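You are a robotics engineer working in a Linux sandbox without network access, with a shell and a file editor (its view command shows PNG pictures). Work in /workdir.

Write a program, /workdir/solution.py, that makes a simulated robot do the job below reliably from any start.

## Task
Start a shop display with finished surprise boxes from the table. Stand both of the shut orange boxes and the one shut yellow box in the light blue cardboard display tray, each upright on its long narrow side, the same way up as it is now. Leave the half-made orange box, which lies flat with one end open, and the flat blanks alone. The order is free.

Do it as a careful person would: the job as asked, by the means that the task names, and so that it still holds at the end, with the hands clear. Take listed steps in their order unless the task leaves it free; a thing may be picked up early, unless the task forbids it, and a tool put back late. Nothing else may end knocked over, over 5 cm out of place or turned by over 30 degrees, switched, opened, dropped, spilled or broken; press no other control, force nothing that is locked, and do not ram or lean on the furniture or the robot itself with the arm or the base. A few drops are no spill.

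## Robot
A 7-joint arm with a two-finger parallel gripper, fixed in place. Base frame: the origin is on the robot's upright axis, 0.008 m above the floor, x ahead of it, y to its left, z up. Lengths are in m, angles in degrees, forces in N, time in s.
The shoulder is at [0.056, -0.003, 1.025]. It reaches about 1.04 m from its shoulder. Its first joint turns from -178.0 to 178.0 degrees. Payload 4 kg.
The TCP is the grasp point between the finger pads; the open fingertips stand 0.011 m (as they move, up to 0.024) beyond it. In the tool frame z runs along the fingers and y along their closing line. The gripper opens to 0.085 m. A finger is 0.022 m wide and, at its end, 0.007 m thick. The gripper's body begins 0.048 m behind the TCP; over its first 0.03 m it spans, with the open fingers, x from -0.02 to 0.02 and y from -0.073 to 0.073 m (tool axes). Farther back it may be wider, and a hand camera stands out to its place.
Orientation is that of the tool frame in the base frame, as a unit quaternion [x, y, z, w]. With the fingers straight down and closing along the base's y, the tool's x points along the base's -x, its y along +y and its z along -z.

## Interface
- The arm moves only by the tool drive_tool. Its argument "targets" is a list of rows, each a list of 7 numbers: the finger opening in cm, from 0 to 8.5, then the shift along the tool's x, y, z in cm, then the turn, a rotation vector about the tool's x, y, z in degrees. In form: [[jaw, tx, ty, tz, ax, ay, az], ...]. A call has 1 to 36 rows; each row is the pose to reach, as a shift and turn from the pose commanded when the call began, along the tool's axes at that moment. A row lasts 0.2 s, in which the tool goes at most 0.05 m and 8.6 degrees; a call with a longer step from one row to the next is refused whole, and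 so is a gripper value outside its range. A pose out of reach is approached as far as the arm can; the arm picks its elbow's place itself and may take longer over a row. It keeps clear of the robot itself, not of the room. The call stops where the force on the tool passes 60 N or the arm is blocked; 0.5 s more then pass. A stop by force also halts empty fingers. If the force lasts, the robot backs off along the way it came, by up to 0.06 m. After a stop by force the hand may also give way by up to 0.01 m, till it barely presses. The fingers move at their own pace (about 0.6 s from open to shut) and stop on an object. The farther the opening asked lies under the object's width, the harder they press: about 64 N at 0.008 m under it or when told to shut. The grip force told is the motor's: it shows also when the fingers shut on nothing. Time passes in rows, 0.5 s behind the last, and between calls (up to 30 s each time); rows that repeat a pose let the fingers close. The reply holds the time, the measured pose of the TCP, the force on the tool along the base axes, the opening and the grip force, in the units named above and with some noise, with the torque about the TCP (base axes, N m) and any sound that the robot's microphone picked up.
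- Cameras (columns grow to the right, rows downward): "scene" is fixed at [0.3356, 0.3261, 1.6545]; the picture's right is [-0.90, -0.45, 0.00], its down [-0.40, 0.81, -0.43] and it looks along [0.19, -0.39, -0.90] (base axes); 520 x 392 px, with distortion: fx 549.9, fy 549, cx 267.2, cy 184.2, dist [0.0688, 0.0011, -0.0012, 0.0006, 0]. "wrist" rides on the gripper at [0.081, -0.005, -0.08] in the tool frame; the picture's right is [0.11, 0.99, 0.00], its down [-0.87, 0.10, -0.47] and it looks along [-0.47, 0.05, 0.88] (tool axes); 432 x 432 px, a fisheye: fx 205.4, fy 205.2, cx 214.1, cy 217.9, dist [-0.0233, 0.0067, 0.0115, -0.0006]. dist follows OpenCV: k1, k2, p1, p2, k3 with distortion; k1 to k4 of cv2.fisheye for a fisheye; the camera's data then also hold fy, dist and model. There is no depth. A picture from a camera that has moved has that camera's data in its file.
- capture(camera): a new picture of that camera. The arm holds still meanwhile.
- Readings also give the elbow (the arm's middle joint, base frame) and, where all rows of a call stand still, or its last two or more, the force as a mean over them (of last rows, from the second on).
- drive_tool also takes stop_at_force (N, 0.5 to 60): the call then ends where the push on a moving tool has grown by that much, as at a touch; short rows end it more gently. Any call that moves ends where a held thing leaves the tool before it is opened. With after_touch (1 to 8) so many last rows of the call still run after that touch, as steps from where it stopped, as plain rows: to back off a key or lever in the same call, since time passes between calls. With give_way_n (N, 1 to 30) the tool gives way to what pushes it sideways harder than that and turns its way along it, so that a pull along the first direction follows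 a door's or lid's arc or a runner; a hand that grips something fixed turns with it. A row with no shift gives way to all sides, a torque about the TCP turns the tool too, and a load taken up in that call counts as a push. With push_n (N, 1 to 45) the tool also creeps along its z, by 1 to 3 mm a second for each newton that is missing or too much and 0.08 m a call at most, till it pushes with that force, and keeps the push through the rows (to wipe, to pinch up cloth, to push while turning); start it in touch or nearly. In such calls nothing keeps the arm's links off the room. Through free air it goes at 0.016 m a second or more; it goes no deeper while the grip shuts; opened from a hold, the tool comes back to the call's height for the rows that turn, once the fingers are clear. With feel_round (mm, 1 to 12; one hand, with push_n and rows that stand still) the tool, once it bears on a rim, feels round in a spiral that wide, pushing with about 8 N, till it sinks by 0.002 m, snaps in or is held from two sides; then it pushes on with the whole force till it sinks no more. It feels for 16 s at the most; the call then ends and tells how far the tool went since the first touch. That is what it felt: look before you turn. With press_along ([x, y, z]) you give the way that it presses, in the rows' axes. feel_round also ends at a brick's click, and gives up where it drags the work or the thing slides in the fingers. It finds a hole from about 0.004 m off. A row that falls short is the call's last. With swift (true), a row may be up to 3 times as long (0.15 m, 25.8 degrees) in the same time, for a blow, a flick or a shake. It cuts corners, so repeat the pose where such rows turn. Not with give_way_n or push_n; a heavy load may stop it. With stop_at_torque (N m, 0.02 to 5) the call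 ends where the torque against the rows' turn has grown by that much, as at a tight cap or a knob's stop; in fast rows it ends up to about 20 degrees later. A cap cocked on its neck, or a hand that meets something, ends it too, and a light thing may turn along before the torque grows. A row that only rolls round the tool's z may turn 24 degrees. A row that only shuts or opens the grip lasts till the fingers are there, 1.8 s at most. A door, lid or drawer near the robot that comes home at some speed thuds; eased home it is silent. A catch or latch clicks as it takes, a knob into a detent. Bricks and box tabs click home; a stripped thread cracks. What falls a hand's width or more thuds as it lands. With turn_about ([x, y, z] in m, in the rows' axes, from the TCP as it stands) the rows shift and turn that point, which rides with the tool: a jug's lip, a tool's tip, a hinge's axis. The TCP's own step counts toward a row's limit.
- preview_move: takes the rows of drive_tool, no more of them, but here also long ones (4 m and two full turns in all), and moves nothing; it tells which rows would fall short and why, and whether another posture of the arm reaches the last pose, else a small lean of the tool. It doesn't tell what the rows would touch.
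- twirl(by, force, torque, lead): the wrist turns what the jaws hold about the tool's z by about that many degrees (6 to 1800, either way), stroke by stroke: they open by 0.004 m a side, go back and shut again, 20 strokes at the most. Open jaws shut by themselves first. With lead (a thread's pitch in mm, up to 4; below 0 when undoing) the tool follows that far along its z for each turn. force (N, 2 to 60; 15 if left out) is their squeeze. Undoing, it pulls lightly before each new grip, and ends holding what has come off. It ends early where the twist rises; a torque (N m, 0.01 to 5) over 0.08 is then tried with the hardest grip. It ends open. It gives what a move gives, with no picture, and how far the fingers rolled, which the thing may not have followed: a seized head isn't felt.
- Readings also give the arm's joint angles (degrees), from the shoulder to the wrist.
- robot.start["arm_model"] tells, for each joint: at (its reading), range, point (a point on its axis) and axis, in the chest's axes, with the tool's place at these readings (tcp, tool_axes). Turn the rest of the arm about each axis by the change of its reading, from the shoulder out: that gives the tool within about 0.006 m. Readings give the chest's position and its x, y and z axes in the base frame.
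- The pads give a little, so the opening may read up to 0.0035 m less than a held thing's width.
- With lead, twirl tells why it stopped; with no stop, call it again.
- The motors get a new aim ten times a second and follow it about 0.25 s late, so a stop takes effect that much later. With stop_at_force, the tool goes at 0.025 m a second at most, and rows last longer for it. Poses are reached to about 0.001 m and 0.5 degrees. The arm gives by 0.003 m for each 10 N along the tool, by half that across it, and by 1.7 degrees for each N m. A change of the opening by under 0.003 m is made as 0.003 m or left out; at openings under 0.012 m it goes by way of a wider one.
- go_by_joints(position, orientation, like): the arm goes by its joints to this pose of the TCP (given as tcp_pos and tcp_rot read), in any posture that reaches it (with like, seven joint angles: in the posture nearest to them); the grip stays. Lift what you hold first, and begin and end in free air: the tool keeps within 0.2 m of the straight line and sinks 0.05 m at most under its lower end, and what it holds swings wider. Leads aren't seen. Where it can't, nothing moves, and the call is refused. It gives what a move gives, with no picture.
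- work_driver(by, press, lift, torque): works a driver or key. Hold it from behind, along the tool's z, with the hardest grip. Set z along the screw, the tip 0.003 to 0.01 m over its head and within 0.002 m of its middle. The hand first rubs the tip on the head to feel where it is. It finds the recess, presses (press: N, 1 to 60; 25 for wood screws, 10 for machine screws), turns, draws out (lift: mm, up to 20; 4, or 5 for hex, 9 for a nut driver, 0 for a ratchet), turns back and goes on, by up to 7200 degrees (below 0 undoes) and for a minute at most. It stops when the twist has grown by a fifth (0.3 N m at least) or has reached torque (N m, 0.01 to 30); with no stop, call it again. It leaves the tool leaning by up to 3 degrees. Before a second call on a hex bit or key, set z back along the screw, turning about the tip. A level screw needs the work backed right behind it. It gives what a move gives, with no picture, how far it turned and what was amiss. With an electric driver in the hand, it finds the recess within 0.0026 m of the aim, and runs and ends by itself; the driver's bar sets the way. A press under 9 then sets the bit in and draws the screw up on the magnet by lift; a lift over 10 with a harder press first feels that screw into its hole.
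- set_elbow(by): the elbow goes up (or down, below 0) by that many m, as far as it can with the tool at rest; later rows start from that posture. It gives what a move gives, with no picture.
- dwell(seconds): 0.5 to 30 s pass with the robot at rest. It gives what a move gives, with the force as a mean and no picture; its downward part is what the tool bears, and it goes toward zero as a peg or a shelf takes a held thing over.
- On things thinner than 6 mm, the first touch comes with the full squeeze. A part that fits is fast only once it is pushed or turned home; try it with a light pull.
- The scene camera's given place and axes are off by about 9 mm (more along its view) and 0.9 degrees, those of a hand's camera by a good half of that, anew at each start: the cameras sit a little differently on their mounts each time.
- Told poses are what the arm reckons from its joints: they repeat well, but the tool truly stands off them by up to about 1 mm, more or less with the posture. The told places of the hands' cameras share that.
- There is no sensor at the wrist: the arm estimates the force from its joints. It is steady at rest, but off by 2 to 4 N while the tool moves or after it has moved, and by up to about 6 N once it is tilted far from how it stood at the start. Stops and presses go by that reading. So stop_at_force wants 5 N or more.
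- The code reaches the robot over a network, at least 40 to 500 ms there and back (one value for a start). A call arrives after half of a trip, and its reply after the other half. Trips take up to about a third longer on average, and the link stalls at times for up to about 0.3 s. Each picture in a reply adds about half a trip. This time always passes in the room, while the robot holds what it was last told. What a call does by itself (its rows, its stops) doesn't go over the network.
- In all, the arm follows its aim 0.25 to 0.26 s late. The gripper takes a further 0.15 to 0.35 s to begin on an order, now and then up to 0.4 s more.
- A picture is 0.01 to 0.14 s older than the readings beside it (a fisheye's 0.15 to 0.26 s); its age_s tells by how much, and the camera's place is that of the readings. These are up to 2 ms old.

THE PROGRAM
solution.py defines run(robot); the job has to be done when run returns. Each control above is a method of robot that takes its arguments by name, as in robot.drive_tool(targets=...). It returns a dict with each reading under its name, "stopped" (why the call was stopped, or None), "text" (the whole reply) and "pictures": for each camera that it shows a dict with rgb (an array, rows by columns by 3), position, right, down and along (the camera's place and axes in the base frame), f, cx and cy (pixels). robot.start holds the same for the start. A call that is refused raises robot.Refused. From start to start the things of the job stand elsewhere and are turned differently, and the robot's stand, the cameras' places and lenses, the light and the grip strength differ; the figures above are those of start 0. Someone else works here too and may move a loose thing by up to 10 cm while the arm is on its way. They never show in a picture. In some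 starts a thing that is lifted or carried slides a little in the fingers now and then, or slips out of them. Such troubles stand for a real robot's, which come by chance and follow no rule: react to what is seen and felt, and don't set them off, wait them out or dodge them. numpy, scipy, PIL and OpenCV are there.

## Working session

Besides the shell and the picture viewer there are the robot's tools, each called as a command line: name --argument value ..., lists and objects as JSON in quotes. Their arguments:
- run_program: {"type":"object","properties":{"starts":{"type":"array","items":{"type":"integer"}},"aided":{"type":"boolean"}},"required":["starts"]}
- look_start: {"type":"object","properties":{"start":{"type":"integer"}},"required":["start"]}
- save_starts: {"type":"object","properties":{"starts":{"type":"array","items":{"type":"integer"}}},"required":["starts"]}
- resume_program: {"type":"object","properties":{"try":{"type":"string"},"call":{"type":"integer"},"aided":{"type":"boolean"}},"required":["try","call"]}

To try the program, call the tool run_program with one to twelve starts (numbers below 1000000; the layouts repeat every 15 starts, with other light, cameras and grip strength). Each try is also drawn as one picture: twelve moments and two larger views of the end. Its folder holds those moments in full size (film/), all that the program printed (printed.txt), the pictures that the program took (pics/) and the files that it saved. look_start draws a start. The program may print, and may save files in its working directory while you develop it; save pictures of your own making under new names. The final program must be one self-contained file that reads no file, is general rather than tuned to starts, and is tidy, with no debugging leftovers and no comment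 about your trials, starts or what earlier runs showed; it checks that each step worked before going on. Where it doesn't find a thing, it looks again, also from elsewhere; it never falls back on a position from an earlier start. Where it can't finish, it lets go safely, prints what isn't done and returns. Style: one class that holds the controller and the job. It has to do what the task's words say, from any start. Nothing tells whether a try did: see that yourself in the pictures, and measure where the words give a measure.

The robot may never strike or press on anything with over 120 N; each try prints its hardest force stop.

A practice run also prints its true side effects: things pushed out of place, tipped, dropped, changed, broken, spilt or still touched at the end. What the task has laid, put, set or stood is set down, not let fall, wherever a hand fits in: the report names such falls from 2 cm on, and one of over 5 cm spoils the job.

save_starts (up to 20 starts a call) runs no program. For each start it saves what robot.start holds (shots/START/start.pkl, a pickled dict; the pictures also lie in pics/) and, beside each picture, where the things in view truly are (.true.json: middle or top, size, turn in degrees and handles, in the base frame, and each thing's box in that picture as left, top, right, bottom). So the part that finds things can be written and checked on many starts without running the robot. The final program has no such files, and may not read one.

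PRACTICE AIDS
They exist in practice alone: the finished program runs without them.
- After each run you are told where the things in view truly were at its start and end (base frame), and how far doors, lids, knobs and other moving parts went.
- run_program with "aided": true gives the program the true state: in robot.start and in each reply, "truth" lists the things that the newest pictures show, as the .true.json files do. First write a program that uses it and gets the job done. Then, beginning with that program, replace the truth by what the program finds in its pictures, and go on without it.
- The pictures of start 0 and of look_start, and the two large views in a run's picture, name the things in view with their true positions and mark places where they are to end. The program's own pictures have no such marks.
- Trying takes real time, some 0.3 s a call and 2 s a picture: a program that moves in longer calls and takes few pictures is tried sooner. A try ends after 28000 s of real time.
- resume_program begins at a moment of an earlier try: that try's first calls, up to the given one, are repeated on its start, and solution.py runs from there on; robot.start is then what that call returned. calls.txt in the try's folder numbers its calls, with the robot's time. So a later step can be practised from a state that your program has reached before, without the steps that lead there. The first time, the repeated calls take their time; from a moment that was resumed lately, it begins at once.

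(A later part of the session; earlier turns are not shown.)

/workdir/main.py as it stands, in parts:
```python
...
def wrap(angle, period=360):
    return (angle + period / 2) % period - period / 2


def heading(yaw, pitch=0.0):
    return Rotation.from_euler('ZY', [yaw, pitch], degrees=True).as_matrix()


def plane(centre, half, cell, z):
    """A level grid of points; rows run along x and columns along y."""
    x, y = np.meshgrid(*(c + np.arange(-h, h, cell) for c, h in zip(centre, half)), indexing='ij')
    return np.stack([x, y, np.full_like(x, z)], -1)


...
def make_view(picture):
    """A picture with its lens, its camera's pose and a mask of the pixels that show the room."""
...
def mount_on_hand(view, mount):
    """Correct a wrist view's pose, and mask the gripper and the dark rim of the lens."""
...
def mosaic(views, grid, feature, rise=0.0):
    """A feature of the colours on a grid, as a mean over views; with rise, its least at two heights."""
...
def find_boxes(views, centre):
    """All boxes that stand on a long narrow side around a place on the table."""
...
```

```bash
cd /workdir && cat tail.py && cat mont.py && ls runs && cat runs/007_start12/trace.txt | cut -c1-260
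```

```text
# ======== development logging only
import pickle as _pk
_clean_run = run
class _Spy:
    def __init__(s, r):
        s.r = r; s.start = r.start; s.st = r.start; s.f = open('trace.txt', 'w'); s.n = 0
        s.log = [dict(tag='start', n=0, st=r.start, pictures=r.start['pictures'], truth=r.start.get('truth'))]
    def __getattr__(s, name):
        def call(**kw):
            import sys
            st = getattr(s.r, name)(**kw); s.n += 1
            fr = sys._getframe(1); tags = []
            while fr and fr.f_code.co_name != 'run': tags.append(fr.f_code.co_name); fr = fr.f_back
            tag = '/'.join([t for t in tags if t[0] != '<'][:3][::-1])
            if name == 'capture': s.log.append(dict(tag=tag, n=s.n, st=s.st, pictures=st['pictures'], truth=st.get('truth')))
            elif name == 'preview_move': print(s.n, tag, 'PREVIEW', st['text'][:300].replace('\n', '|'), list(st), file=s.f, flush=True)
            else:
                s.st = st
                extra = [l for l in st['text'].split('\n') if not l.startswith(('time_s', 'tcp_', 'ft_', 'opening', 'gripper_f', 'joint', 'elbow', 'chest', 'mean f'))]
                e = (Rotation.from_quat(st['tcp_rot']) * FINGERS_DOWN.inv()).as_euler('ZYX', degrees=True).round(1).tolist()
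                print(s.n, tag, st['time_s'], st['tcp_pos'], e[:2], st['ft_force'], st['opening'], st['gripper_force'], 'q7', st['joint angles'][6], extra or '', file=s.f, flush=True)
                if extra and not ('set_down' in tag and 'force on the tool' in extra[0]): print(s.n, tag, st['tcp_pos'], st['opening'], str(extra)[:110])
            return st
        return call
def _spy_on(name, fmt):
    old = getattr(DisplayJob, name)
    def new(self, *a, **k):
        r = old(self, *a, **k)
        print('##', name, fmt(self, r, *a), file=self.robot.f, flush=True)
        self.robot.log[0]['cal'] = (self.mount, self.table)
        return r
    setattr(DisplayJob, name, new)
_r = lambda v, n=4: np.round(v, n).tolist()
_world = lambda s, r: (r, _r(s.table), s.tray and (_r(s.tray.centre), _r(s.tray.yaw, 1), _r(s.tray.width)), [(_r(b.top), _r(b.yaw, 1), _r(b.support, 2)) for b in s.wanted()], s.filled)
_spy_on('survey', _world); _spy_on('scan', _world)
_spy_on('pick', lambda s, r, g, *a: (None if r is None else str(r), _r(g.shift), g.depth, _r(g.opening), a))
def run(robot):
    spy = _Spy(robot); spy.Refused = robot.Refused
    try: _clean_run(spy)
    finally: _pk.dump(spy.log, open('log.pkl', 'wb'))
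import sys, cv2, numpy as np
def mont(files, out, cols=3, scale=1.0):
    ims=[cv2.imread(f) if isinstance(f,str) else f for f in files]
    h=max(i.shape[0] for i in ims); w=max(i.shape[1] for i in ims)
    ims=[cv2.copyMakeBorder(i,0,h-i.shape[0],0,w-i.shape[1],cv2.BORDER_CONSTANT) for i in ims]
    while len(ims)%cols: ims.append(np.zeros_like(ims[0]))
    im=np.vstack([np.hstack(ims[i:i+cols]) for i in range(0,len(ims),cols)])
    cv2.imwrite(out,cv2.resize(im,None,fx=scale,fy=scale,interpolation=cv2.INTER_CUBIC if scale>1 else cv2.INTER_AREA))
if __name__=='__main__':
    mont(sys.argv[3:],'pics/m.jpg',int(sys.argv[1]),float(sys.argv[2]))
002_start0
003_start0
003_start10
004_start1
004_start2
004_start3
004_start4
004_start5
004_start6
004_start7
004_start8
005_start10
005_start11
005_start12
005_start13
005_start14
005_start15
005_start19
005_start9
007_start12
1 survey/look_down_on/reachable PREVIEW every row is in reach ['stopped', 'text', 'every row is in reach', 'truth', 'pictures']
2 survey/look_down_on/move 3.6 [0.6945, -0.1036, 0.9591] [9.5, 0.0] [0.0, 1.0, 0.6] 0.0853 0.1 q7 -155.3 
3 survey/look_down_on/look 4.8 [0.6935, -0.1048, 0.96] [9.5, 0.0] [0.1, 0.4, 0.2] 0.0853 0.0 q7 -155.1 
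5 survey/look_down_on/reachable PREVIEW every row is in reach ['stopped', 'text', 'every row is in reach', 'truth', 'pictures']
6 survey/look_down_on/move 7.2 [0.688, 0.1154, 0.9397] [27.5, 0.2] [0.5, 1.0, -1.4] 0.0853 0.2 q7 -158.0 
7 survey/look_down_on/look 8.4 [0.6878, 0.1161, 0.9398] [27.5, -0.1] [0.2, 1.2, -1.1] 0.0853 0.0 q7 -158.0 
9 survey/look_down_on/reachable PREVIEW every row is in reach ['stopped', 'text', 'every row is in reach', 'truth', 'pictures']
10 survey/look_down_on/move 11.6 [0.6441, 0.1723, 0.9198] [99.4, 25.0] [1.1, 0.2, -0.1] 0.0853 0.0 q7 -109.2 
11 survey/look_down_on/look 12.8 [0.6439, 0.1728, 0.9198] [99.3, 24.9] [1.0, 0.9, 0.0] 0.0853 0.1 q7 -109.3 
13 survey/look_down_on/reachable PREVIEW every row is in reach ['stopped', 'text', 'every row is in reach', 'truth', 'pictures']
14 survey/look_down_on/move 15.2 [0.6627, -0.0064, 0.9604] [83.3, -20.1] [-0.4, 1.2, -1.7] 0.0853 0.1 q7 -83.6 
15 survey/look_down_on/look 16.4 [0.6633, -0.0073, 0.9612] [83.3, -19.9] [0.0, 0.8, -1.1] 0.0853 0.0 q7 -83.7 
17 survey/look_down_on/reachable PREVIEW every row is in reach ['stopped', 'text', 'every row is in reach', 'truth', 'pictures']
18 survey/look_down_on/move 19.3 [0.5969, -0.0066, 0.9194] [145.8, 20.1] [1.0, 1.0, -0.1] 0.0853 0.1 q7 -57.4 
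19 survey/look_down_on/look 20.6 [0.5971, -0.0066, 0.9194] [145.8, 20.1] [1.3, 1.0, -0.1] 0.0853 0.0 q7 -57.4 
21 survey/look_down_on/reachable PREVIEW every row is in reach ['stopped', 'text', 'every row is in reach', 'truth', 'pictures']
22 survey/look_down_on/move 22.4 [0.5993, 0.1286, 0.9407] [158.9, 0.1] [0.3, 0.4, 0.7] 0.0853 0.1 q7 -42.0 
23 survey/look_down_on/look 23.7 [0.5994, 0.1282, 0.9407] [158.8, 0.2] [0.2, 0.5, 0.6] 0.0853 0.0 q7 -41.9 
## survey (True, 0.741, ([0.7307, -0.0225, 0.741], -0.1, 0.1528), [([0.6997, 0.1807, 0.8053], -0.9, [1.0, 1.0, 1.0, 1.0]), ([0.6148, -0.0391, 0.8053], 58.4, [0.99, 1.0, 1.0, 1.0]), ([0.6784, 0.1049, 0.8054], 15.3, [1.0, 1.0, 1.0, 1.0])], set())
25 pick/travel/reachable PREVIEW every row is in reach ['stopped', 'text', 'every row is in reach', 'truth', 'pictures']
26 pick/travel/move 29.1 [0.6156, -0.0395, 0.8944] [-121.7, 0.1] [0.6, 0.7, -0.6] 0.0349 0.0 q7 44.0 
27 new/pick/move 30.6 [0.6148, -0.0388, 0.8417] [-121.6, -0.1] [0.2, 1.2, 0.0] 0.0349 0.1 q7 42.4 
28 new/pick/look 31.8 [0.6149, -0.0389, 0.8424] [-121.7, -0.1] [0.3, 1.1, 0.0] 0.0349 0.0 q7 42.4 
30 pick/sink/move 34.6 [0.6137, -0.0386, 0.8031] [-121.6, -0.1] [0.6, 0.7, -0.1] 0.0349 0.0 q7 40.4 
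31 pick/grip/set_jaws 36.4 [0.6138, -0.0387, 0.8034] [-121.6, -0.1] [0.6, 0.6, 0.2] 0.0195 5.0 q7 40.4 
## pick ('[-5.83767447e-05  0.00000000e+00  1.92641973e-03]', -0.0, 0.025, 0.0345, (0,))
32 carry/rise/move 38.7 [0.6132, -0.0389, 0.8832] [-121.6, 0.0] [1.2, 0.0, -1.4] 0.0195 4.7 q7 43.3 
33 carry/travel/reachable PREVIEW every row is in reach ['stopped', 'text', 'every row is in reach', 'truth', 'pictures']
34 carry/travel/move 42.8 [0.7316, 0.0221, 0.8825] [-0.3, 0.1] [0.6, 1.2, -0.8] 0.0195 4.7 q7 161.1 
35 transfer/place/look 44.0 [0.7315, 0.022, 0.8827] [-0.5, 0.0] [0.7, 0.9, -1.0] 0.0195 5.0 q7 160.9 
37 set_down/sink/move 47.9 [0.7312, 0.0222, 0.8126] [0.0, -0.1] [0.7, 1.3, 0.4] 0.0195 5.0 q7 158.3 
38 set_down/sink/move 50.7 [0.7313, 0.0219, 0.8047] [0.0, -0.1] [-0.1, 1.0, 3.8] 0.0195 4.9 q7 158.1 
39 place/set_down/set_jaws 52.4 [0.7312, 0.022, 0.8027] [0.0, -0.1] [1.0, 1.6, 0.4] 0.0265 0.0 q7 158.0 
40 set_down/rise/move 54.3 [0.7304, 0.0229, 0.838] [0.0, -0.1] [0.2, -0.7, 0.8] 0.0265 0.0 q7 159.0 
41 scan/rise/move 55.9 [0.7309, 0.0222, 0.9008] [0.0, -0.1] [0.9, 0.8, -0.7] 0.0265 0.1 q7 162.1 
42 scan/look_down_on/reachable PREVIEW every row is in reach ['stopped', 'text', 'every row is in reach', 'truth', 'pictures']
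43 scan/look_down_on/move 57.5 [0.7531, -0.1027, 0.931] [-26.1, 0.1] [-0.3, -0.6, -0.2] 0.0853 0.1 q7 158.6 
44 scan/look_down_on/look 58.7 [0.7533, -0.1033, 0.931] [-26.1, -0.1] [0.0, -0.2, -0.6] 0.0853 0.0 q7 158.6 
46 scan/look_down_on/reachable PREVIEW every row is in reach ['stopped', 'text', 'every row is in reach', 'truth', 'pictures']
47 scan/look_down_on/move 60.5 [0.7573, 0.0058, 0.9313] [-17.6, 0.1] [0.8, 1.3, -0.4] 0.0853 0.0 q7 157.1 
48 scan/look_down_on/look 61.8 [0.7571, 0.0065, 0.9309] [-17.6, 0.0] [1.1, 1.6, 0.0] 0.0853 0.0 q7 157.0 
50 scan/look_down_on/reachable PREVIEW would fall short: row 2, 3, 4 (row 2: joint 4 at its end (1 is at the shoulder); short by 0.011 m and 1.0 degrees; no clear posture reaches the last pose from here; it does with the tool turned by [19.0, -23.0, 0.0] degre
51 scan/look_down_on/reachable PREVIEW every row is in reach ['stopped', 'text', 'every row is in reach', 'truth', 'pictures']
52 scan/look_down_on/move 64.0 [0.74, 0.1674, 0.9312] [-5.6, 0.1] [0.8, 0.6, 0.0] 0.0853 0.1 q7 157.1 
53 scan/look_down_on/look 65.2 [0.7402, 0.1669, 0.9314] [-5.7, 0.1] [0.9, 0.4, 0.2] 0.0853 0.0 q7 157.0 
55 scan/look_down_on/reachable PREVIEW every row is in reach ['stopped', 'text', 'every row is in reach', 'truth', 'pictures']
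56 scan/look_down_on/move 67.7 [0.6797, -0.067, 0.9301] [-23.3, -0.2] [1.5, 1.1, 0.8] 0.0853 0.0 q7 141.3 
57 scan/look_down_on/look 68.9 [0.6799, -0.0682, 0.9303] [-23.4, -0.2] [1.7, 0.5, 0.2] 0.0853 0.0 q7 141.4 
59 scan/look_down_on/reachable PREVIEW every row is in reach ['stopped', 'text', 'every row is in reach', 'truth', 'pictures']
60 scan/look_down_on/move 71.2 [0.7472, 0.0923, 0.9306] [-11.3, 0.1] [1.1, 0.8, -0.6] 0.0853 0.1 q7 153.9 
61 scan/look_down_on/look 72.5 [0.7472, 0.0919, 0.9308] [-11.3, 0.1] [1.2, 0.7, -0.6] 0.0853 0.0 q7 153.8 
## scan (True, 0.741, ([0.7307, -0.0225, 0.741], -0.1, 0.1528), [([0.6994, 0.1809, 0.8059], -0.7, [1.0, 1.0, 1.0, 1.0]), ([0.6782, 0.105, 0.8057], 15.4, [1.0, 1.0, 1.0, 1.0]), ([0.7314, 0.0223, 0.8068], 0.1, [1.0, 1.0, 0.63, 0.92])], {1})
63 pick/travel/reachable PREVIEW every row is in reach ['stopped', 'text', 'every row is in reach', 'truth', 'pictures']
64 pick/travel/move 75.9 [0.678, 0.1046, 0.8956] [15.5, 0.0] [1.1, 1.2, 0.0] 0.0349 0.1 q7 162.0 
65 new/pick/move 77.3 [0.6788, 0.1052, 0.8428] [15.4, 0.1] [0.8, 0.9, 0.6] 0.0349 0.1 q7 160.2 
66 new/pick/look 78.5 [0.6786, 0.1055, 0.8431] [15.4, 0.1] [0.7, 0.9, 0.6] 0.0349 0.1 q7 160.2 
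68 pick/sink/move 81.4 [0.6779, 0.1048, 0.8034] [15.4, 0.1] [0.2, 1.5, -0.2] 0.0349 0.1 q7 159.0 
69 pick/grip/set_jaws 83.0 [0.6781, 0.1049, 0.8037] [15.5, 0.0] [0.2, 0.9, -0.6] 0.0195 4.7 q7 158.7 
## pick ('[-0.00015416 -0.          0.00196168]', -0.0, 0.025, 0.0345, (0,))
70 carry/rise/move 85.3 [0.678, 0.1049, 0.8837] [15.5, -0.2] [-0.4, 0.5, -0.8] 0.0195 5.1 q7 162.0 
71 carry/travel/reachable PREVIEW every row is in reach ['stopped', 'text', 'every row is in reach', 'truth', 'pictures']
72 carry/travel/move 88.0 [0.7301, -0.0676, 0.8828] [-0.3, 0.1] [2.2, 1.3, 0.2] 0.0195 5.3 q7 169.2 
73 transfer/place/look 89.2 [0.7302, -0.0675, 0.8831] [-0.3, -0.0] [2.1, 0.9, 0.1] 0.0195 4.9 q7 169.1 
75 set_down/sink/move 93.1 [0.7304, -0.0674, 0.812] [-0.3, 0.1] [1.9, 1.2, 1.5] 0.0195 4.6 q7 166.0 
76 set_down/sink/move 95.7 [0.7309, -0.0673, 0.8052] [0.2, 0.1] [1.0, 0.7, 3.5] 0.0195 4.9 q7 166.6 
77 place/set_down/set_jaws 97.2 [0.7309, -0.0677, 0.8029] [0.2, 0.1] [2.2, 0.1, 0.7] 0.0265 0.0 q7 166.5 
78 set_down/rise/move 99.0 [0.7307, -0.0672, 0.8385] [0.2, -0.0] [0.6, 2.1, -0.2] 0.0265 0.1 q7 167.7 
79 scan/rise/move 100.4 [0.7304, -0.0665, 0.9007] [0.2, 0.0] [0.5, -0.6, 1.1] 0.0265 0.1 q7 170.2 
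80 scan/look_down_on/reachable PREVIEW every row is in reach ['stopped', 'text', 'every row is in reach', 'truth', 'pictures']
81 scan/look_down_on/move 102.5 [0.7531, -0.1036, 0.9302] [-26.1, 0.1] [0.8, 2.1, -1.2] 0.0853 0.1 q7 158.8 
82 scan/look_down_on/look 103.7 [0.7532, -0.1035, 0.9303] [-26.1, 0.1] [0.8, 2.0, -1.0] 0.0853 0.1 q7 158.8 
84 scan/look_down_on/reachable PREVIEW every row is in reach ['stopped', 'text', 'every row is in reach', 'truth', 'pictures']
85 scan/look_down_on/move 105.5 [0.7575, 0.0055, 0.9311] [-17.8, -0.2] [1.9, 0.5, 0.6] 0.0853 0.1 q7 156.1 
86 scan/look_down_on/look 106.7 [0.7577, 0.0059, 0.9311] [-17.7, -0.1] [1.9, 1.0, 0.8] 0.0853 0.0 q7 156.1 
88 scan/look_down_on/reachable PREVIEW would fall short: row 2, 3, 4 (row 2: joint 4 at its end (1 is at the shoulder); short by 0.011 m and 1.0 degrees; no clear posture reaches the last pose from here; it does with the tool turned by [19.0, -23.0, 0.0] degre
89 scan/look_down_on/reachable PREVIEW every row is in reach ['stopped', 'text', 'every row is in reach', 'truth', 'pictures']
90 scan/look_down_on/move 108.9 [0.7395, 0.1665, 0.9309] [-5.7, -0.1] [1.2, 0.0, -0.3] 0.0853 0.2 q7 156.0 
91 scan/look_down_on/look 110.1 [0.7396, 0.1666, 0.9306] [-5.6, -0.1] [1.1, 0.9, -0.4] 0.0853 0.0 q7 156.0 
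93 scan/look_down_on/reachable PREVIEW every row is in reach ['stopped', 'text', 'every row is in reach', 'truth', 'pictures']
94 scan/look_down_on/move 112.4 [0.747, 0.0918, 0.9312] [-10.9, 0.0] [-0.2, -0.4, 0.0] 0.0853 0.1 q7 153.8 
95 scan/look_down_on/look 113.6 [0.7469, 0.0918, 0.931] [-10.9, 0.0] [-0.2, -0.3, -0.2] 0.0853 0.1 q7 153.8 
## scan (True, 0.741, ([0.7307, -0.0225, 0.741], -0.1, 0.1528), [([0.6995, 0.1807, 0.8059], -0.8, [1.0, 1.0, 1.0, 1.0]), ([0.7311, -0.0672, 0.8064], 0.2, [1.0, 1.0, 1.0, 1.0]), ([0.7318, 0.0223, 0.8067], -0.1, [1.0, 1.0, 0.94, 0.9])], {1, -1})
97 pick/travel/reachable PREVIEW every row is in reach ['stopped', 'text', 'every row is in reach', 'truth', 'pictures']
98 pick/travel/move 117.2 [0.7001, 0.1803, 0.8962] [-0.9, 0.1] [0.8, 0.2, 0.1] 0.0275 0.0 q7 146.1 
99 new/pick/move 119.4 [0.6992, 0.1814, 0.8428] [-0.9, 0.0] [0.9, 1.3, 0.6] 0.0275 0.0 q7 143.8 
100 new/pick/look 120.6 [0.6992, 0.1816, 0.8426] [-0.9, 0.0] [1.0, 0.9, 0.6] 0.0275 0.1 q7 143.8 
102 pick/sink/move 123.3 [0.6999, 0.1807, 0.8203] [-0.9, 0.1] [0.0, 0.6, 0.4] 0.0275 0.0 q7 143.3 ["stopped in row 8: the force on the tool changed by as much as was asked; the commanded pose now lies on the row's line, as far along as the tool got"]
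103 pick/sink/move 124.3 [0.6975, 0.1806, 0.8136] [-0.9, 0.1] [0.7, 1.6, 0.6] 0.0275 0.2 q7 142.7 
104 pick/grip/set_jaws 126.0 [0.6975, 0.1807, 0.8139] [-0.9, 0.1] [0.6, 1.6, 0.9] 0.0195 5.0 q7 142.7 
## pick ('[ 0.00138659  0.         -0.00800356]', -0.0, 0.015, 0.028, (0,))
105 carry/rise/move 128.3 [0.6976, 0.1809, 0.8935] [-0.8, 0.0] [0.7, 0.3, 1.3] 0.0195 4.7 q7 146.0 
106 carry/travel/reachable PREVIEW every row is in reach ['stopped', 'text', 'every row is in reach', 'truth', 'pictures']
107 carry/travel/move 131.5 [0.7282, -0.0232, 0.893] [-0.5, 0.0] [1.0, 1.2, 1.0] 0.0195 4.0 q7 165.1 
108 transfer/place/look 132.7 [0.7282, -0.0229, 0.8931] [-0.5, 0.0] [1.0, 1.3, 0.8] 0.0195 5.0 q7 165.0 
110 set_down/sink/move 136.6 [0.7288, -0.0222, 0.8219] [0.1, 0.1] [1.0, 0.2, 0.5] 0.0195 4.6 q7 162.5 
111 set_down/sink/move 139.2 [0.7298, -0.023, 0.8158] [-0.3, 0.0] [-0.5, 0.4, 5.1] 0.0195 4.7 q7 162.1 
112 place/set_down/set_jaws 141.3 [0.7296, -0.0229, 0.8157] [-0.3, 0.0] [0.6, 0.6, 0.4] 0.0265 0.0 q7 162.0 
113 set_down/rise/move 143.1 [0.7298, -0.0227, 0.8484] [-0.3, 0.0] [0.8, -0.3, 0.1] 0.0265 0.2 q7 163.2 
114 scan/rise/move 144.5 [0.7297, -0.0219, 0.9007] [-0.3, 0.0] [1.2, 2.1, 1.0] 0.0265 0.0 q7 165.6 
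115 scan/look_down_on/reachable PREVIEW every row is in reach ['stopped', 'text', 'every row is in reach', 'truth', 'pictures']
116 scan/look_down_on/move 146.1 [0.7535, -0.1039, 0.931] [-26.0, -0.1] [1.5, 0.2, -0.3] 0.0853 0.0 q7 159.1 
117 scan/look_down_on/look 147.3 [0.7535, -0.1038, 0.9311] [-26.0, -0.1] [1.5, 0.1, -0.4] 0.0853 0.0 q7 159.1 
119 scan/look_down_on/reachable PREVIEW every row is in reach ['stopped', 'text', 'every row is in reach', 'truth', 'pictures']
120 scan/look_down_on/move 149.1 [0.7574, 0.0053, 0.931] [-17.8, -0.1] [1.2, 0.7, 0.3] 0.0853 0.0 q7 156.2 
121 scan/look_down_on/look 150.3 [0.7573, 0.0059, 0.9314] [-17.8, -0.1] [1.3, 1.3, 0.3] 0.0853 0.0 q7 156.2 
123 scan/look_down_on/reachable PREVIEW would fall short: row 2, 3, 4 (row 2: joint 4 at its end (1 is at the shoulder); short by 0.011 m and 1.0 degrees; no clear posture reaches the last pose from here; it does with the tool turned by [-1.0, -15.0, 0.0] degr
124 scan/look_down_on/reachable PREVIEW every row is in reach ['stopped', 'text', 'every row is in reach', 'truth', 'pictures']
125 scan/look_down_on/move 152.4 [0.7399, 0.1658, 0.9313] [-5.3, -0.1] [0.4, 0.4, 0.6] 0.0853 0.2 q7 157.0 
126 scan/look_down_on/look 153.6 [0.7396, 0.1668, 0.9305] [-5.3, 0.0] [-0.7, 1.3, -0.3] 0.0853 0.1 q7 157.0 
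## scan (True, 0.741, ([0.7307, -0.0225, 0.741], -0.1, 0.1528), [([0.7312, -0.0671, 0.8058], 0.0, [1.0, 1.0, 1.0, 1.0]), ([0.7315, -0.0226, 0.8063], -0.5, [1.0, 1.0, 1.0, 1.0]), ([0.7317, 0.0223, 0.8067], 0.1, [1.0, 1.0, 1.0, 0.75])], {0, 1, -1})
```

```bash
cd /workdir && sed -n 272,385p main.py
```

```text
                               loss='cauchy', f_scale=reach / 3, x_scale=spread, max_nfev=12).x
    hits, shown = (used & (abs(misses(params)) < tolerance)).sum((0, 2)), shown.sum((0, 2))
    return params, np.where(shown > 3, hits / np.maximum(shown, 1), np.nan)


def borne_out(support, least):
    """Whether all sides but one were in sight, and those lie on edges in the pictures."""
    return np.isnan(support).sum() <= 1 and np.nanmin(support) > least


def fit_box(views, top, yaw):
    """Fit a standing box to its pale top; it is wanted if its sides are orange or yellow."""
    def model(p):
        return outline(p[:3], heading(p[3]), LENGTH + p[4], THICK + p[5])

    spread = [0.01, 0.01, 0.002 if len(views) > 2 else 1e-5, 10, 0.001, 0.001]
    p, support = fit_edges(views, brightness, model, [*top, yaw, 0, 0], spread, (0.004, 0.002), 0.07, 0.0012)
    points, outward, _ = model(p).reshape(-1, 3, 3).transpose(1, 0, 2)
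    shades = []
    for view in views:
        rays = view.position - points
        facing = (rays * outward).sum(1) > 0.2 * np.linalg.norm(rays, axis=1)
        rgb, seen = sample(view, points[:, None] - np.outer([0.006, 0.010, 0.014], UP))
        shades.extend(coolness(rgb)[seen & facing[:, None]])
    shade = np.median(shades or [1])
    sure = borne_out(support, 0.45) and np.nanmean(support) > 0.78
    return SimpleNamespace(top=p[:3], yaw=p[3], sure=sure, wanted=sure and shade < 0, support=support, shade=shade)


def find_boxes(views, centre):
    """All boxes that stand on a long narrow side around a place on the table."""
    grid = plane(centre, (0.24, 0.36), 0.0015, centre[2] + HEIGHT)
    image, seen = mosaic(views, grid, brightness)
    boxes = []
    for top, yaw in find_rectangles(image, seen, grid, (LENGTH, THICK), 0.005, 4, 0.06)[:60]:
        spine = top + np.outer(np.linspace(-0.4, 0.4, 9), heading(yaw)[:, 0] * LENGTH)
        if all(distance_to(spine, box.top, box.yaw, LENGTH, THICK).min() > 0.003 for box in boxes):
            box = fit_box(views, top, yaw)
            if np.nansum(box.support) > 2.0:
                boxes.append(box)
    return boxes


def fit_tray(views, centre, yaw, width, leeway):
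    """Fit the tray's outline against the wood: the rim of its far walls and the foot of its near ones."""
    eyes = np.array([view.position for view in views])[:, None]

    def model(p):
        foot = outline(np.r_[p[:2], centre[2]], heading(p[2]), TRAY_DEPTH * p[3], p[3])
        far = ((eyes - foot[:, 0, 0]) * foot[:, 0, 1]).sum(-1) < 0
        marks = np.repeat(foot[None], len(views), 0)
        marks[..., 0, 2] += (far * p[3] * [TRAY_HEADER, TRAY_WALL, TRAY_WALL, TRAY_WALL])[..., None]
        return marks

    p, support = fit_edges(views, coolness, model, [*centre[:2], yaw, width], [0.02, 0.02, 10, leeway],
                           (0.014, 0.007, 0.003), 0.05, 0.002)
    return SimpleNamespace(centre=np.r_[p[:2], centre[2]], yaw=wrap(p[2]), width=p[3], support=support,
                           sure=borne_out(support[1:], 0.4) and abs(p[3] / TRAY_WIDTH - 1) < 0.18)


def header_blue(views, centre, yaw, width):
    """The share of the header card's supposed place that is bluer than the tray's inside."""
    y, z = np.meshgrid(np.linspace(-0.46, 0.46, 15), np.linspace(TRAY_WALL + 0.06, TRAY_HEADER - 0.03, 6))
    points = centre + width * np.stack([np.full_like(y, TRAY_DEPTH / 2), y, z], -1) @ heading(yaw).T
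    blue = []
    for view in views:
        rgb, seen = sample(view, points)
        inside = sample(view, plane(centre, (0.04, 0.04), 0.005, centre[2] + 0.03))[0]
        blue.extend(coolness(rgb)[seen] > np.median(coolness(inside)) + 0.2)
    return np.mean(blue or [0])


def tray_candidates(views, centre, half, width):
    grid = plane(centre, half, 0.003, centre[2])
    image, seen = mosaic(views, grid, lambda rgb: 0.5 + coolness(rgb), TRAY_WALL * width)
    return find_rectangles(image, seen, grid, (0.98 * width,) * 2, 0.02, 6, 0.03, sides=3)[:6]


def find_tray(views, centre, half):
    """The empty tray: a bluish square on the wood with a plain, pale floor and one tall blue side."""
    found = []
    for spot, yaw in tray_candidates(views, centre, half, TRAY_WIDTH):
        yaw = max(yaw + np.arange(0, 360, 90), key=lambda a: header_blue(views, spot, a, TRAY_WIDTH))
        tray = fit_tray(views, spot, yaw, TRAY_WIDTH, 0.01)
        floor = mosaic(views, plane(tray.centre, (0.03, 0.03), 0.002, centre[2] + 0.02), brightness)[0]
        rough = abs(floor - cv2.GaussianBlur(floor, (0, 0), 3)).mean()
        if rough < 0.018 and floor.mean() > 0.45:
            found.append((np.nansum(tray.support[1:]) + floor.mean() - 30 * rough, tray))
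    return max(found, key=lambda pair: pair[0])[1] if found else None


def follow_tray(views, tray):
    """The known tray, with or without boxes in it, where it is now."""
    same = fit_tray(views, tray.centre, tray.yaw, tray.width, 1e-5)
    if same.sure:
        moved = np.linalg.norm(same.centre - tray.centre) > 0.003 or abs(wrap(same.yaw - tray.yaw)) > 2
        return same if moved else tray
    fits = [fit_tray(views, spot, tray.yaw + wrap(yaw - tray.yaw, 90), tray.width, 1e-5)
            for spot, yaw in tray_candidates(views, tray.centre, (0.21, 0.21), tray.width)]
    return max((fit for fit in fits if fit.sure), key=lambda fit: np.nansum(fit.support), default=None)


# ---------------------------------------------------------------- the job

class DisplayJob:
    """Drives the arm and does the job. A tool pose is a position, a yaw and a pitch about the
    fingers' closing line; at yaw 0 and pitch 0 the fingers point down and close along y."""

    def __init__(self, robot):
        self.robot = robot
        self.yaw = 0.0
        self.note(robot.start)
        self.jaws = min(self.state['opening'], 0.085)
        self.mount = np.zeros(6)
```

View /workdir/runs/007_start12/film.png

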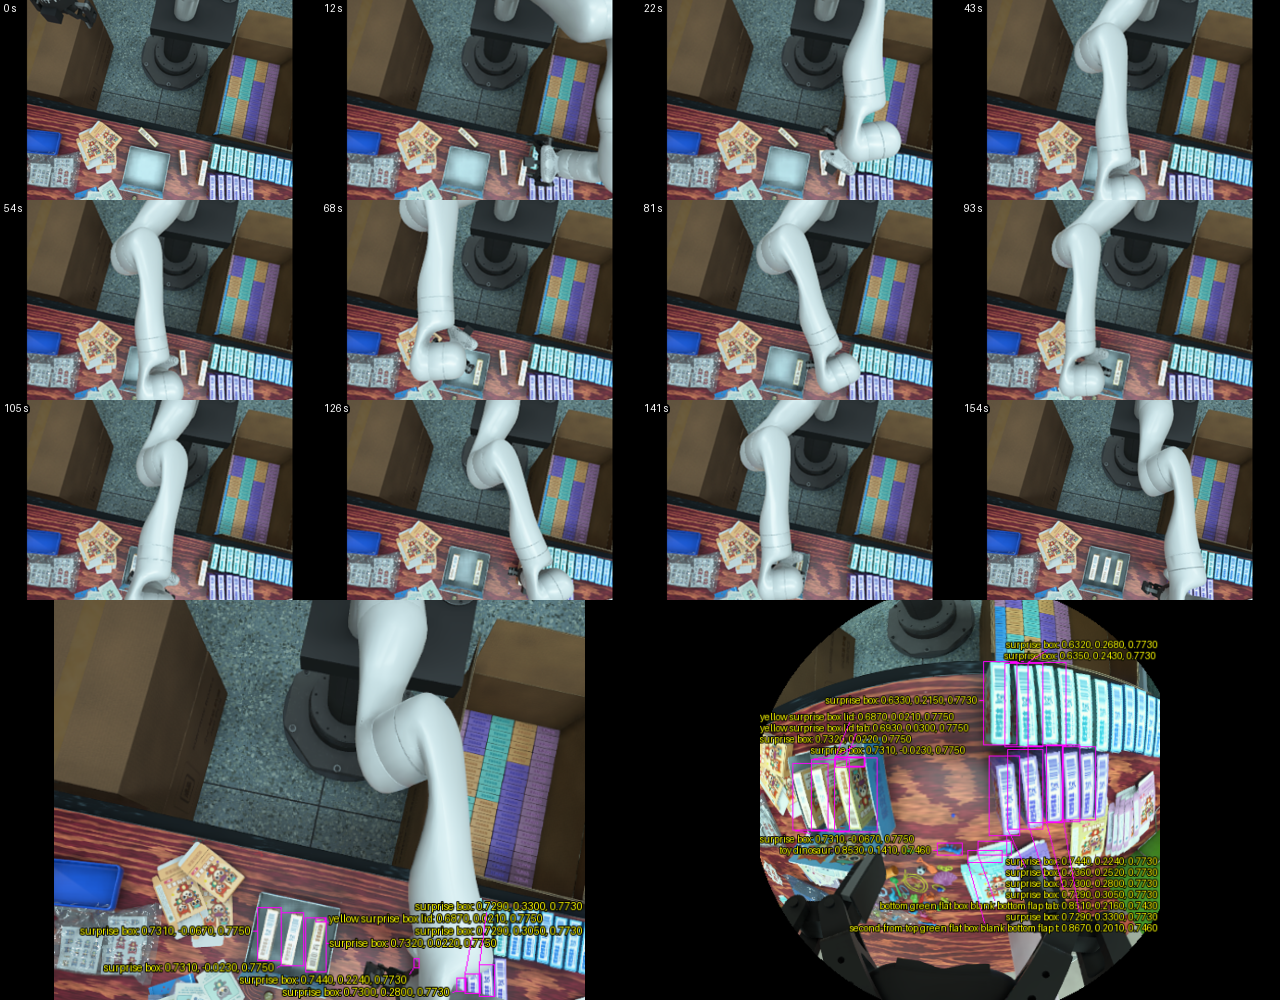

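```bash
cd /workdir && sed -n 385,408p main.py; python3 -c "
import pickle,numpy as np
L=pickle.load(open('runs/007_start12/log.pkl','rb'))
for e in L:
    print(e['n'],e['tag'])
    if e['n'] in (0,101):
        for t in e['truth']:
            print('   ',t)
" | cut -c1-330 | head -90; ls runs/007_start12 runs/007_start12/pics | head -60
```

```text
        self.mount = np.zeros(6)
        self.table = TABLE_GUESS
        self.tray = None
        self.boxes = []
        self.filled = set()

    # ---- moving

    def note(self, reply):
        self.state = reply
        self.position = np.array(reply['tcp_pos'], float)
        self.tool = Rotation.from_quat(reply['tcp_rot'])
        yaw, self.pitch, _ = (self.tool * FINGERS_DOWN.inv()).as_euler('ZYX', degrees=True)
        self.yaw += wrap(yaw - self.yaw)

    def path(self, position, yaw, pitch, step, turn=7.5):
        start, end = np.r_[self.position, self.yaw, self.pitch], np.r_[position, yaw, pitch]
        count = max(np.linalg.norm((end - start)[:3]) / step, np.linalg.norm((end - start)[3:]) / turn)
        return np.linspace(start, end, int(count) + 2)[1:]

    def rows(self, poses):
        back = self.tool.inv()
        turns = back * Rotation.from_euler('ZY', poses[:, 3:], degrees=True) * FINGERS_DOWN
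        return np.column_stack([np.full(len(poses), 100 * self.jaws), 100 * back.apply(poses[:, :3] - self.position),
0 start
    {'name': 'surprise box', 'centre': [0.678, 0.104, 0.773], 'size': [0.02, 0.088, 0.064], 'yaw': -75.0, 'tilt': 0, 'foot_top_z': [0.741, 0.805]}
    {'name': 'display tray', 'top': [0.733, -0.023, 0.742], 'size': [0.146, 0.14], 'yaw': -90.0}
    {'name': 'surprise box', 'centre': [0.699, 0.181, 0.773], 'size': [0.02, 0.088, 0.064], 'yaw': -91.0, 'tilt': 0, 'foot_top_z': [0.741, 0.805]}
    {'name': 'surprise box', 'centre': [0.615, -0.04, 0.773], 'size': [0.02, 0.088, 0.064], 'yaw': -32.0, 'tilt': 0, 'foot_top_z': [0.741, 0.805]}
    {'name': 'half-made box bottom flap tab', 'centre': [0.619, -0.253, 0.766], 'handles': [[0.617, -0.257, 0.766]], 'moves': 'turns', 'axis': [0.9, -0.44, 0.04], 'pivot': [0.622, -0.248, 0.765], 'now': 0.0, 'shut_open': [0.0, 90.0]}
    {'name': 'half-made box bottom flap', 'centre': [0.625, -0.24, 0.765], 'handles': [[0.622, -0.248, 0.766]], 'moves': 'turns', 'axis': [-0.9, 0.44, -0.04], 'pivot': [0.629, -0.233, 0.765], 'now': 90.0, 'shut_open': [0.0, 100.0]}
4 survey/look_down_on/look
8 survey/look_down_on/look
12 survey/look_down_on/look
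16 survey/look_down_on/look
20 survey/look_down_on/look
24 survey/look_down_on/look
29 new/pick/look
36 transfer/place/look
45 scan/look_down_on/look
49 scan/look_down_on/look
54 scan/look_down_on/look
58 scan/look_down_on/look
62 scan/look_down_on/look
67 new/pick/look
74 transfer/place/look
83 scan/look_down_on/look
87 scan/look_down_on/look
92 scan/look_down_on/look
96 scan/look_down_on/look
101 new/pick/look
    {'name': 'surprise box', 'centre': [0.731, -0.067, 0.775], 'size': [0.02, 0.088, 0.064], 'yaw': -90.0, 'tilt': 0, 'foot_top_z': [0.743, 0.807]}
    {'name': 'display tray', 'top': [0.734, -0.023, 0.742], 'size': [0.146, 0.14], 'yaw': -90.0}
    {'name': 'surprise box', 'centre': [0.699, 0.181, 0.773], 'size': [0.02, 0.088, 0.064], 'yaw': -91.0, 'tilt': 0, 'foot_top_z': [0.741, 0.805]}
    {'name': 'surprise box', 'centre': [0.732, 0.022, 0.775], 'size': [0.02, 0.088, 0.064], 'yaw': 90.0, 'tilt': 0, 'foot_top_z': [0.743, 0.807]}
    {'name': 'rightmost green surprise box lid', 'centre': [0.679, 0.214, 0.773], 'handles': [[0.679, 0.206, 0.773]], 'moves': 'turns', 'axis': [0.0, 0.0, 1.0], 'pivot': [0.678, 0.223, 0.773], 'now': 0.0, 'shut_open': [0.0, 100.0]}
    {'name': 'surprise box', 'centre': [0.743, 0.222, 0.773], 'size': [0.02, 0.088, 0.064], 'yaw': -80.0, 'tilt': 0, 'foot_top_z': [0.741, 0.805]}
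    {'name': 'fifth-from-left green surprise box lid', 'centre': [0.681, 0.245, 0.773], 'handles': [[0.681, 0.237, 0.773]], 'moves': 'turns', 'axis': [0.0, 0.0, 1.0], 'pivot': [0.68, 0.254, 0.773], 'now': 0.0, 'shut_open': [0.0, 100.0]}
    {'name': 'surprise box', 'centre': [0.633, 0.215, 0.773], 'size': [0.02, 0.088, 0.064], 'yaw': -91.0, 'tilt': 0, 'foot_top_z': [0.741, 0.805]}
    {'name': 'surprise box', 'centre': [0.736, 0.252, 0.773], 'size': [0.02, 0.088, 0.064], 'yaw': -79.0, 'tilt': 0, 'foot_top_z': [0.741, 0.805]}
    {'name': 'surprise box', 'centre': [0.635, 0.243, 0.773], 'size': [0.02, 0.088, 0.064], 'yaw': -87.0, 'tilt': 0, 'foot_top_z': [0.741, 0.805]}
    {'name': 'surprise box', 'centre': [0.73, 0.28, 0.773], 'size': [0.02, 0.088, 0.064], 'yaw': -81.0, 'tilt': 0, 'foot_top_z': [0.741, 0.805]}
    {'name': 'surprise box', 'centre': [0.632, 0.268, 0.773], 'size': [0.02, 0.088, 0.064], 'yaw': -86.0, 'tilt': 0, 'foot_top_z': [0.741, 0.805]}
    {'name': 'surprise box', 'centre': [0.729, 0.305, 0.773], 'size': [0.02, 0.088, 0.064], 'yaw': -79.0, 'tilt': 0, 'foot_top_z': [0.741, 0.805]}
    {'name': 'surprise box', 'centre': [0.632, 0.293, 0.773], 'size': [0.02, 0.088, 0.064], 'yaw': -87.0, 'tilt': 0, 'foot_top_z': [0.741, 0.805]}
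    {'name': 'yellow surprise box lid tab', 'centre': [0.693, 0.03, 0.775], 'handles': [[0.697, 0.03, 0.775]], 'moves': 'turns', 'axis': [0.0, 0.0, -1.0], 'pivot': [0.687, 0.03, 0.775], 'now': 90.0, 'shut_open': [0.0, 90.0]}
    {'name': 'surprise box', 'centre': [0.729, 0.33, 0.773], 'size': [0.02, 0.088, 0.064], 'yaw': -79.0, 'tilt': 0, 'foot_top_z': [0.741, 0.805]}
109 transfer/place/look
118 scan/look_down_on/look
122 scan/look_down_on/look
127 scan/look_down_on/look
runs/007_start12:
calls.txt
film
film.png
log.pkl
pics
printed.txt
solution.py
trace.txt

runs/007_start12/pics:
000_scene.json
000_scene.png
000_wrist.json
000_wrist.png
004_wrist.json
004_wrist.png
009_wrist.json
009_wrist.png
014_wrist.json
014_wrist.png
018_wrist.json
018_wrist.png
023_wrist.json
023_wrist.png
028_wrist.json
028_wrist.png
034_wrist.json
034_wrist.png
043_wrist.json
043_wrist.png
054_wrist.json
054_wrist.png
059_wrist.json
059_wrist.png
064_wrist.json
064_wrist.png
069_wrist.json
069_wrist.png
073_wrist.json
073_wrist.png
079_wrist.json
079_wrist.png
088_wrist.json
088_wrist.png
099_wrist.json
099_wrist.png
104_wrist.json
104_wrist.png
109_wrist.json
109_wrist.png
114_wrist.json
114_wrist.png
120_wrist.json
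120_wrist.png
130_wrist.json
130_wrist.png
140_wrist.json
140_wrist.png
145_wrist.json
```

```bash
cd /workdir && cat > off.py <<'EOF'
"""offline helpers for logs"""
import pickle, numpy as np, cv2
from scipy.spatial.transform import Rotation
import main as M
def load(run):
    L=pickle.load(open(f'runs/{run}/log.pkl','rb'))
    mount,table=L[0]['cal']
    V=[]
    for e in L[1:]:
        if 'wrist' not in e['pictures']: continue
        v=M.make_view(e['pictures']['wrist']); st=e['st']
        v.tcp=np.array(st['tcp_pos']); v.tool=Rotation.from_quat(st['tcp_rot']).as_matrix(); v.opening=st['opening']
        v.held=st['gripper_force']>0.8
        M.mount_on_hand(v,mount); v.tag=e['tag']; v.n=e['n']; v.truth=e['truth']; V.append(v)
    return V,table,L
def true_boxes(views):
    out=[]
    for v in views:
        for t in v.truth or []:
            if t['name']=='surprise box' and not any(np.linalg.norm(np.subtract(t['centre'],o['centre']))<0.006 for o in out): out.append(t)
    return out
def true_tray(views):
    for v in views:
        for t in v.truth or []:
            if t['name']=='display tray': return t
def rgb_mosaic(views,grid):
    return np.uint8(np.dstack([M.mosaic(views,grid,lambda c:c[...,k])[0] for k in (2,1,0)]))
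EOF
cat > t20.py <<'EOF'
from off import *
import time
V,table,L=load('007_start12')
vs=V[:6]; T=true_boxes(vs)
c=np.array([0.7307,-0.0225,table])
t=time.time(); B=M.find_boxes(vs,c); print(time.time()-t)
for b in B:
    t=min(T,key=lambda t:np.linalg.norm(np.subtract(t['centre'],b.top)[:2]))
    print(np.round(b.top,4),round(b.yaw,1),np.round(b.support,2),round(float(b.shade),2),b.sure,'err',np.round(1000*(b.top-t['centre']-[0,0,0.032]),1),round(M.wrap(b.yaw-t['yaw']-90,180),1))
g=M.plane([0.69,0.15],(0.12,0.16),0.0003,table+0.064)
im=rgb_mosaic(vs,g)
for b in B:
    a=M.heading(b.yaw); P=[b.top+a@[sx*0.044,sy*0.01,0] for sx,sy in((1,1),(1,-1),(-1,-1),(-1,1))]
    cv2.polylines(im,[np.int32([((p-g[0,0])[:2]/0.0003)[::-1] for p in P])],True,(0,0,255),1)
cv2.imwrite('pics/m.jpg',im)
EOF
python3 t20.py
```

```text
1.2226014137268066
[0.6997 0.1807 0.8053] -0.9 [1. 1. 1. 1.] -0.22 True err [ 0.7 -0.3  0.3] 0.1
[0.6339 0.2153 0.8048] -1.1 [1. 1. 1. 1.] 0.13 True err [ 0.9  0.3 -0.2] -0.1
[0.636  0.243  0.8053] 2.9 [1.   0.9  0.98 1.  ] 0.16 True err [ 1.  -0.   0.3] -0.1
[ 0.6148 -0.0391  0.8054] 58.4 [0.99 1.   1.   1.  ] -0.18 True err [-0.2  0.9  0.4] 0.4
[0.6784 0.1049 0.8054] 15.3 [1. 1. 1. 1.] -0.21 True err [0.4 0.9 0.4] 0.3
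[0.6332 0.2672 0.8062] 3.4 [1.   0.77 0.87 1.  ] 0.13 True err [ 1.2 -0.8  1.2] -0.6
[0.7439 0.2226 0.8056] 9.7 [1. 1. 1. 1.] 0.18 True err [0.9 0.6 0.6] -0.3
[0.6333 0.2935 0.8045] 2.9 [1.   0.62 0.63 1.  ] 0.12 True err [ 1.3  0.5 -0.5] -0.1
[0.731  0.2801 0.8054] 8.8 [0.25 0.8  1.   1.  ] 0.23 False err [1.  0.1 0.4] -0.2
[0.7365 0.2522 0.8055] 10.8 [0.62 1.   1.   1.  ] 0.2 True err [0.5 0.2 0.5] -0.2
[0.6352 0.3194 0.8036] 2.9 [1.   0.75 0.62 1.  ] 0.13 True err [ 1.2  2.4 -1.4] -0.1
[0.7276 0.3042 0.8061] 10.3 [0.29 0.64 0.59 1.  ] 0.14 False err [-1.4 -0.8  1.1] -0.7
```

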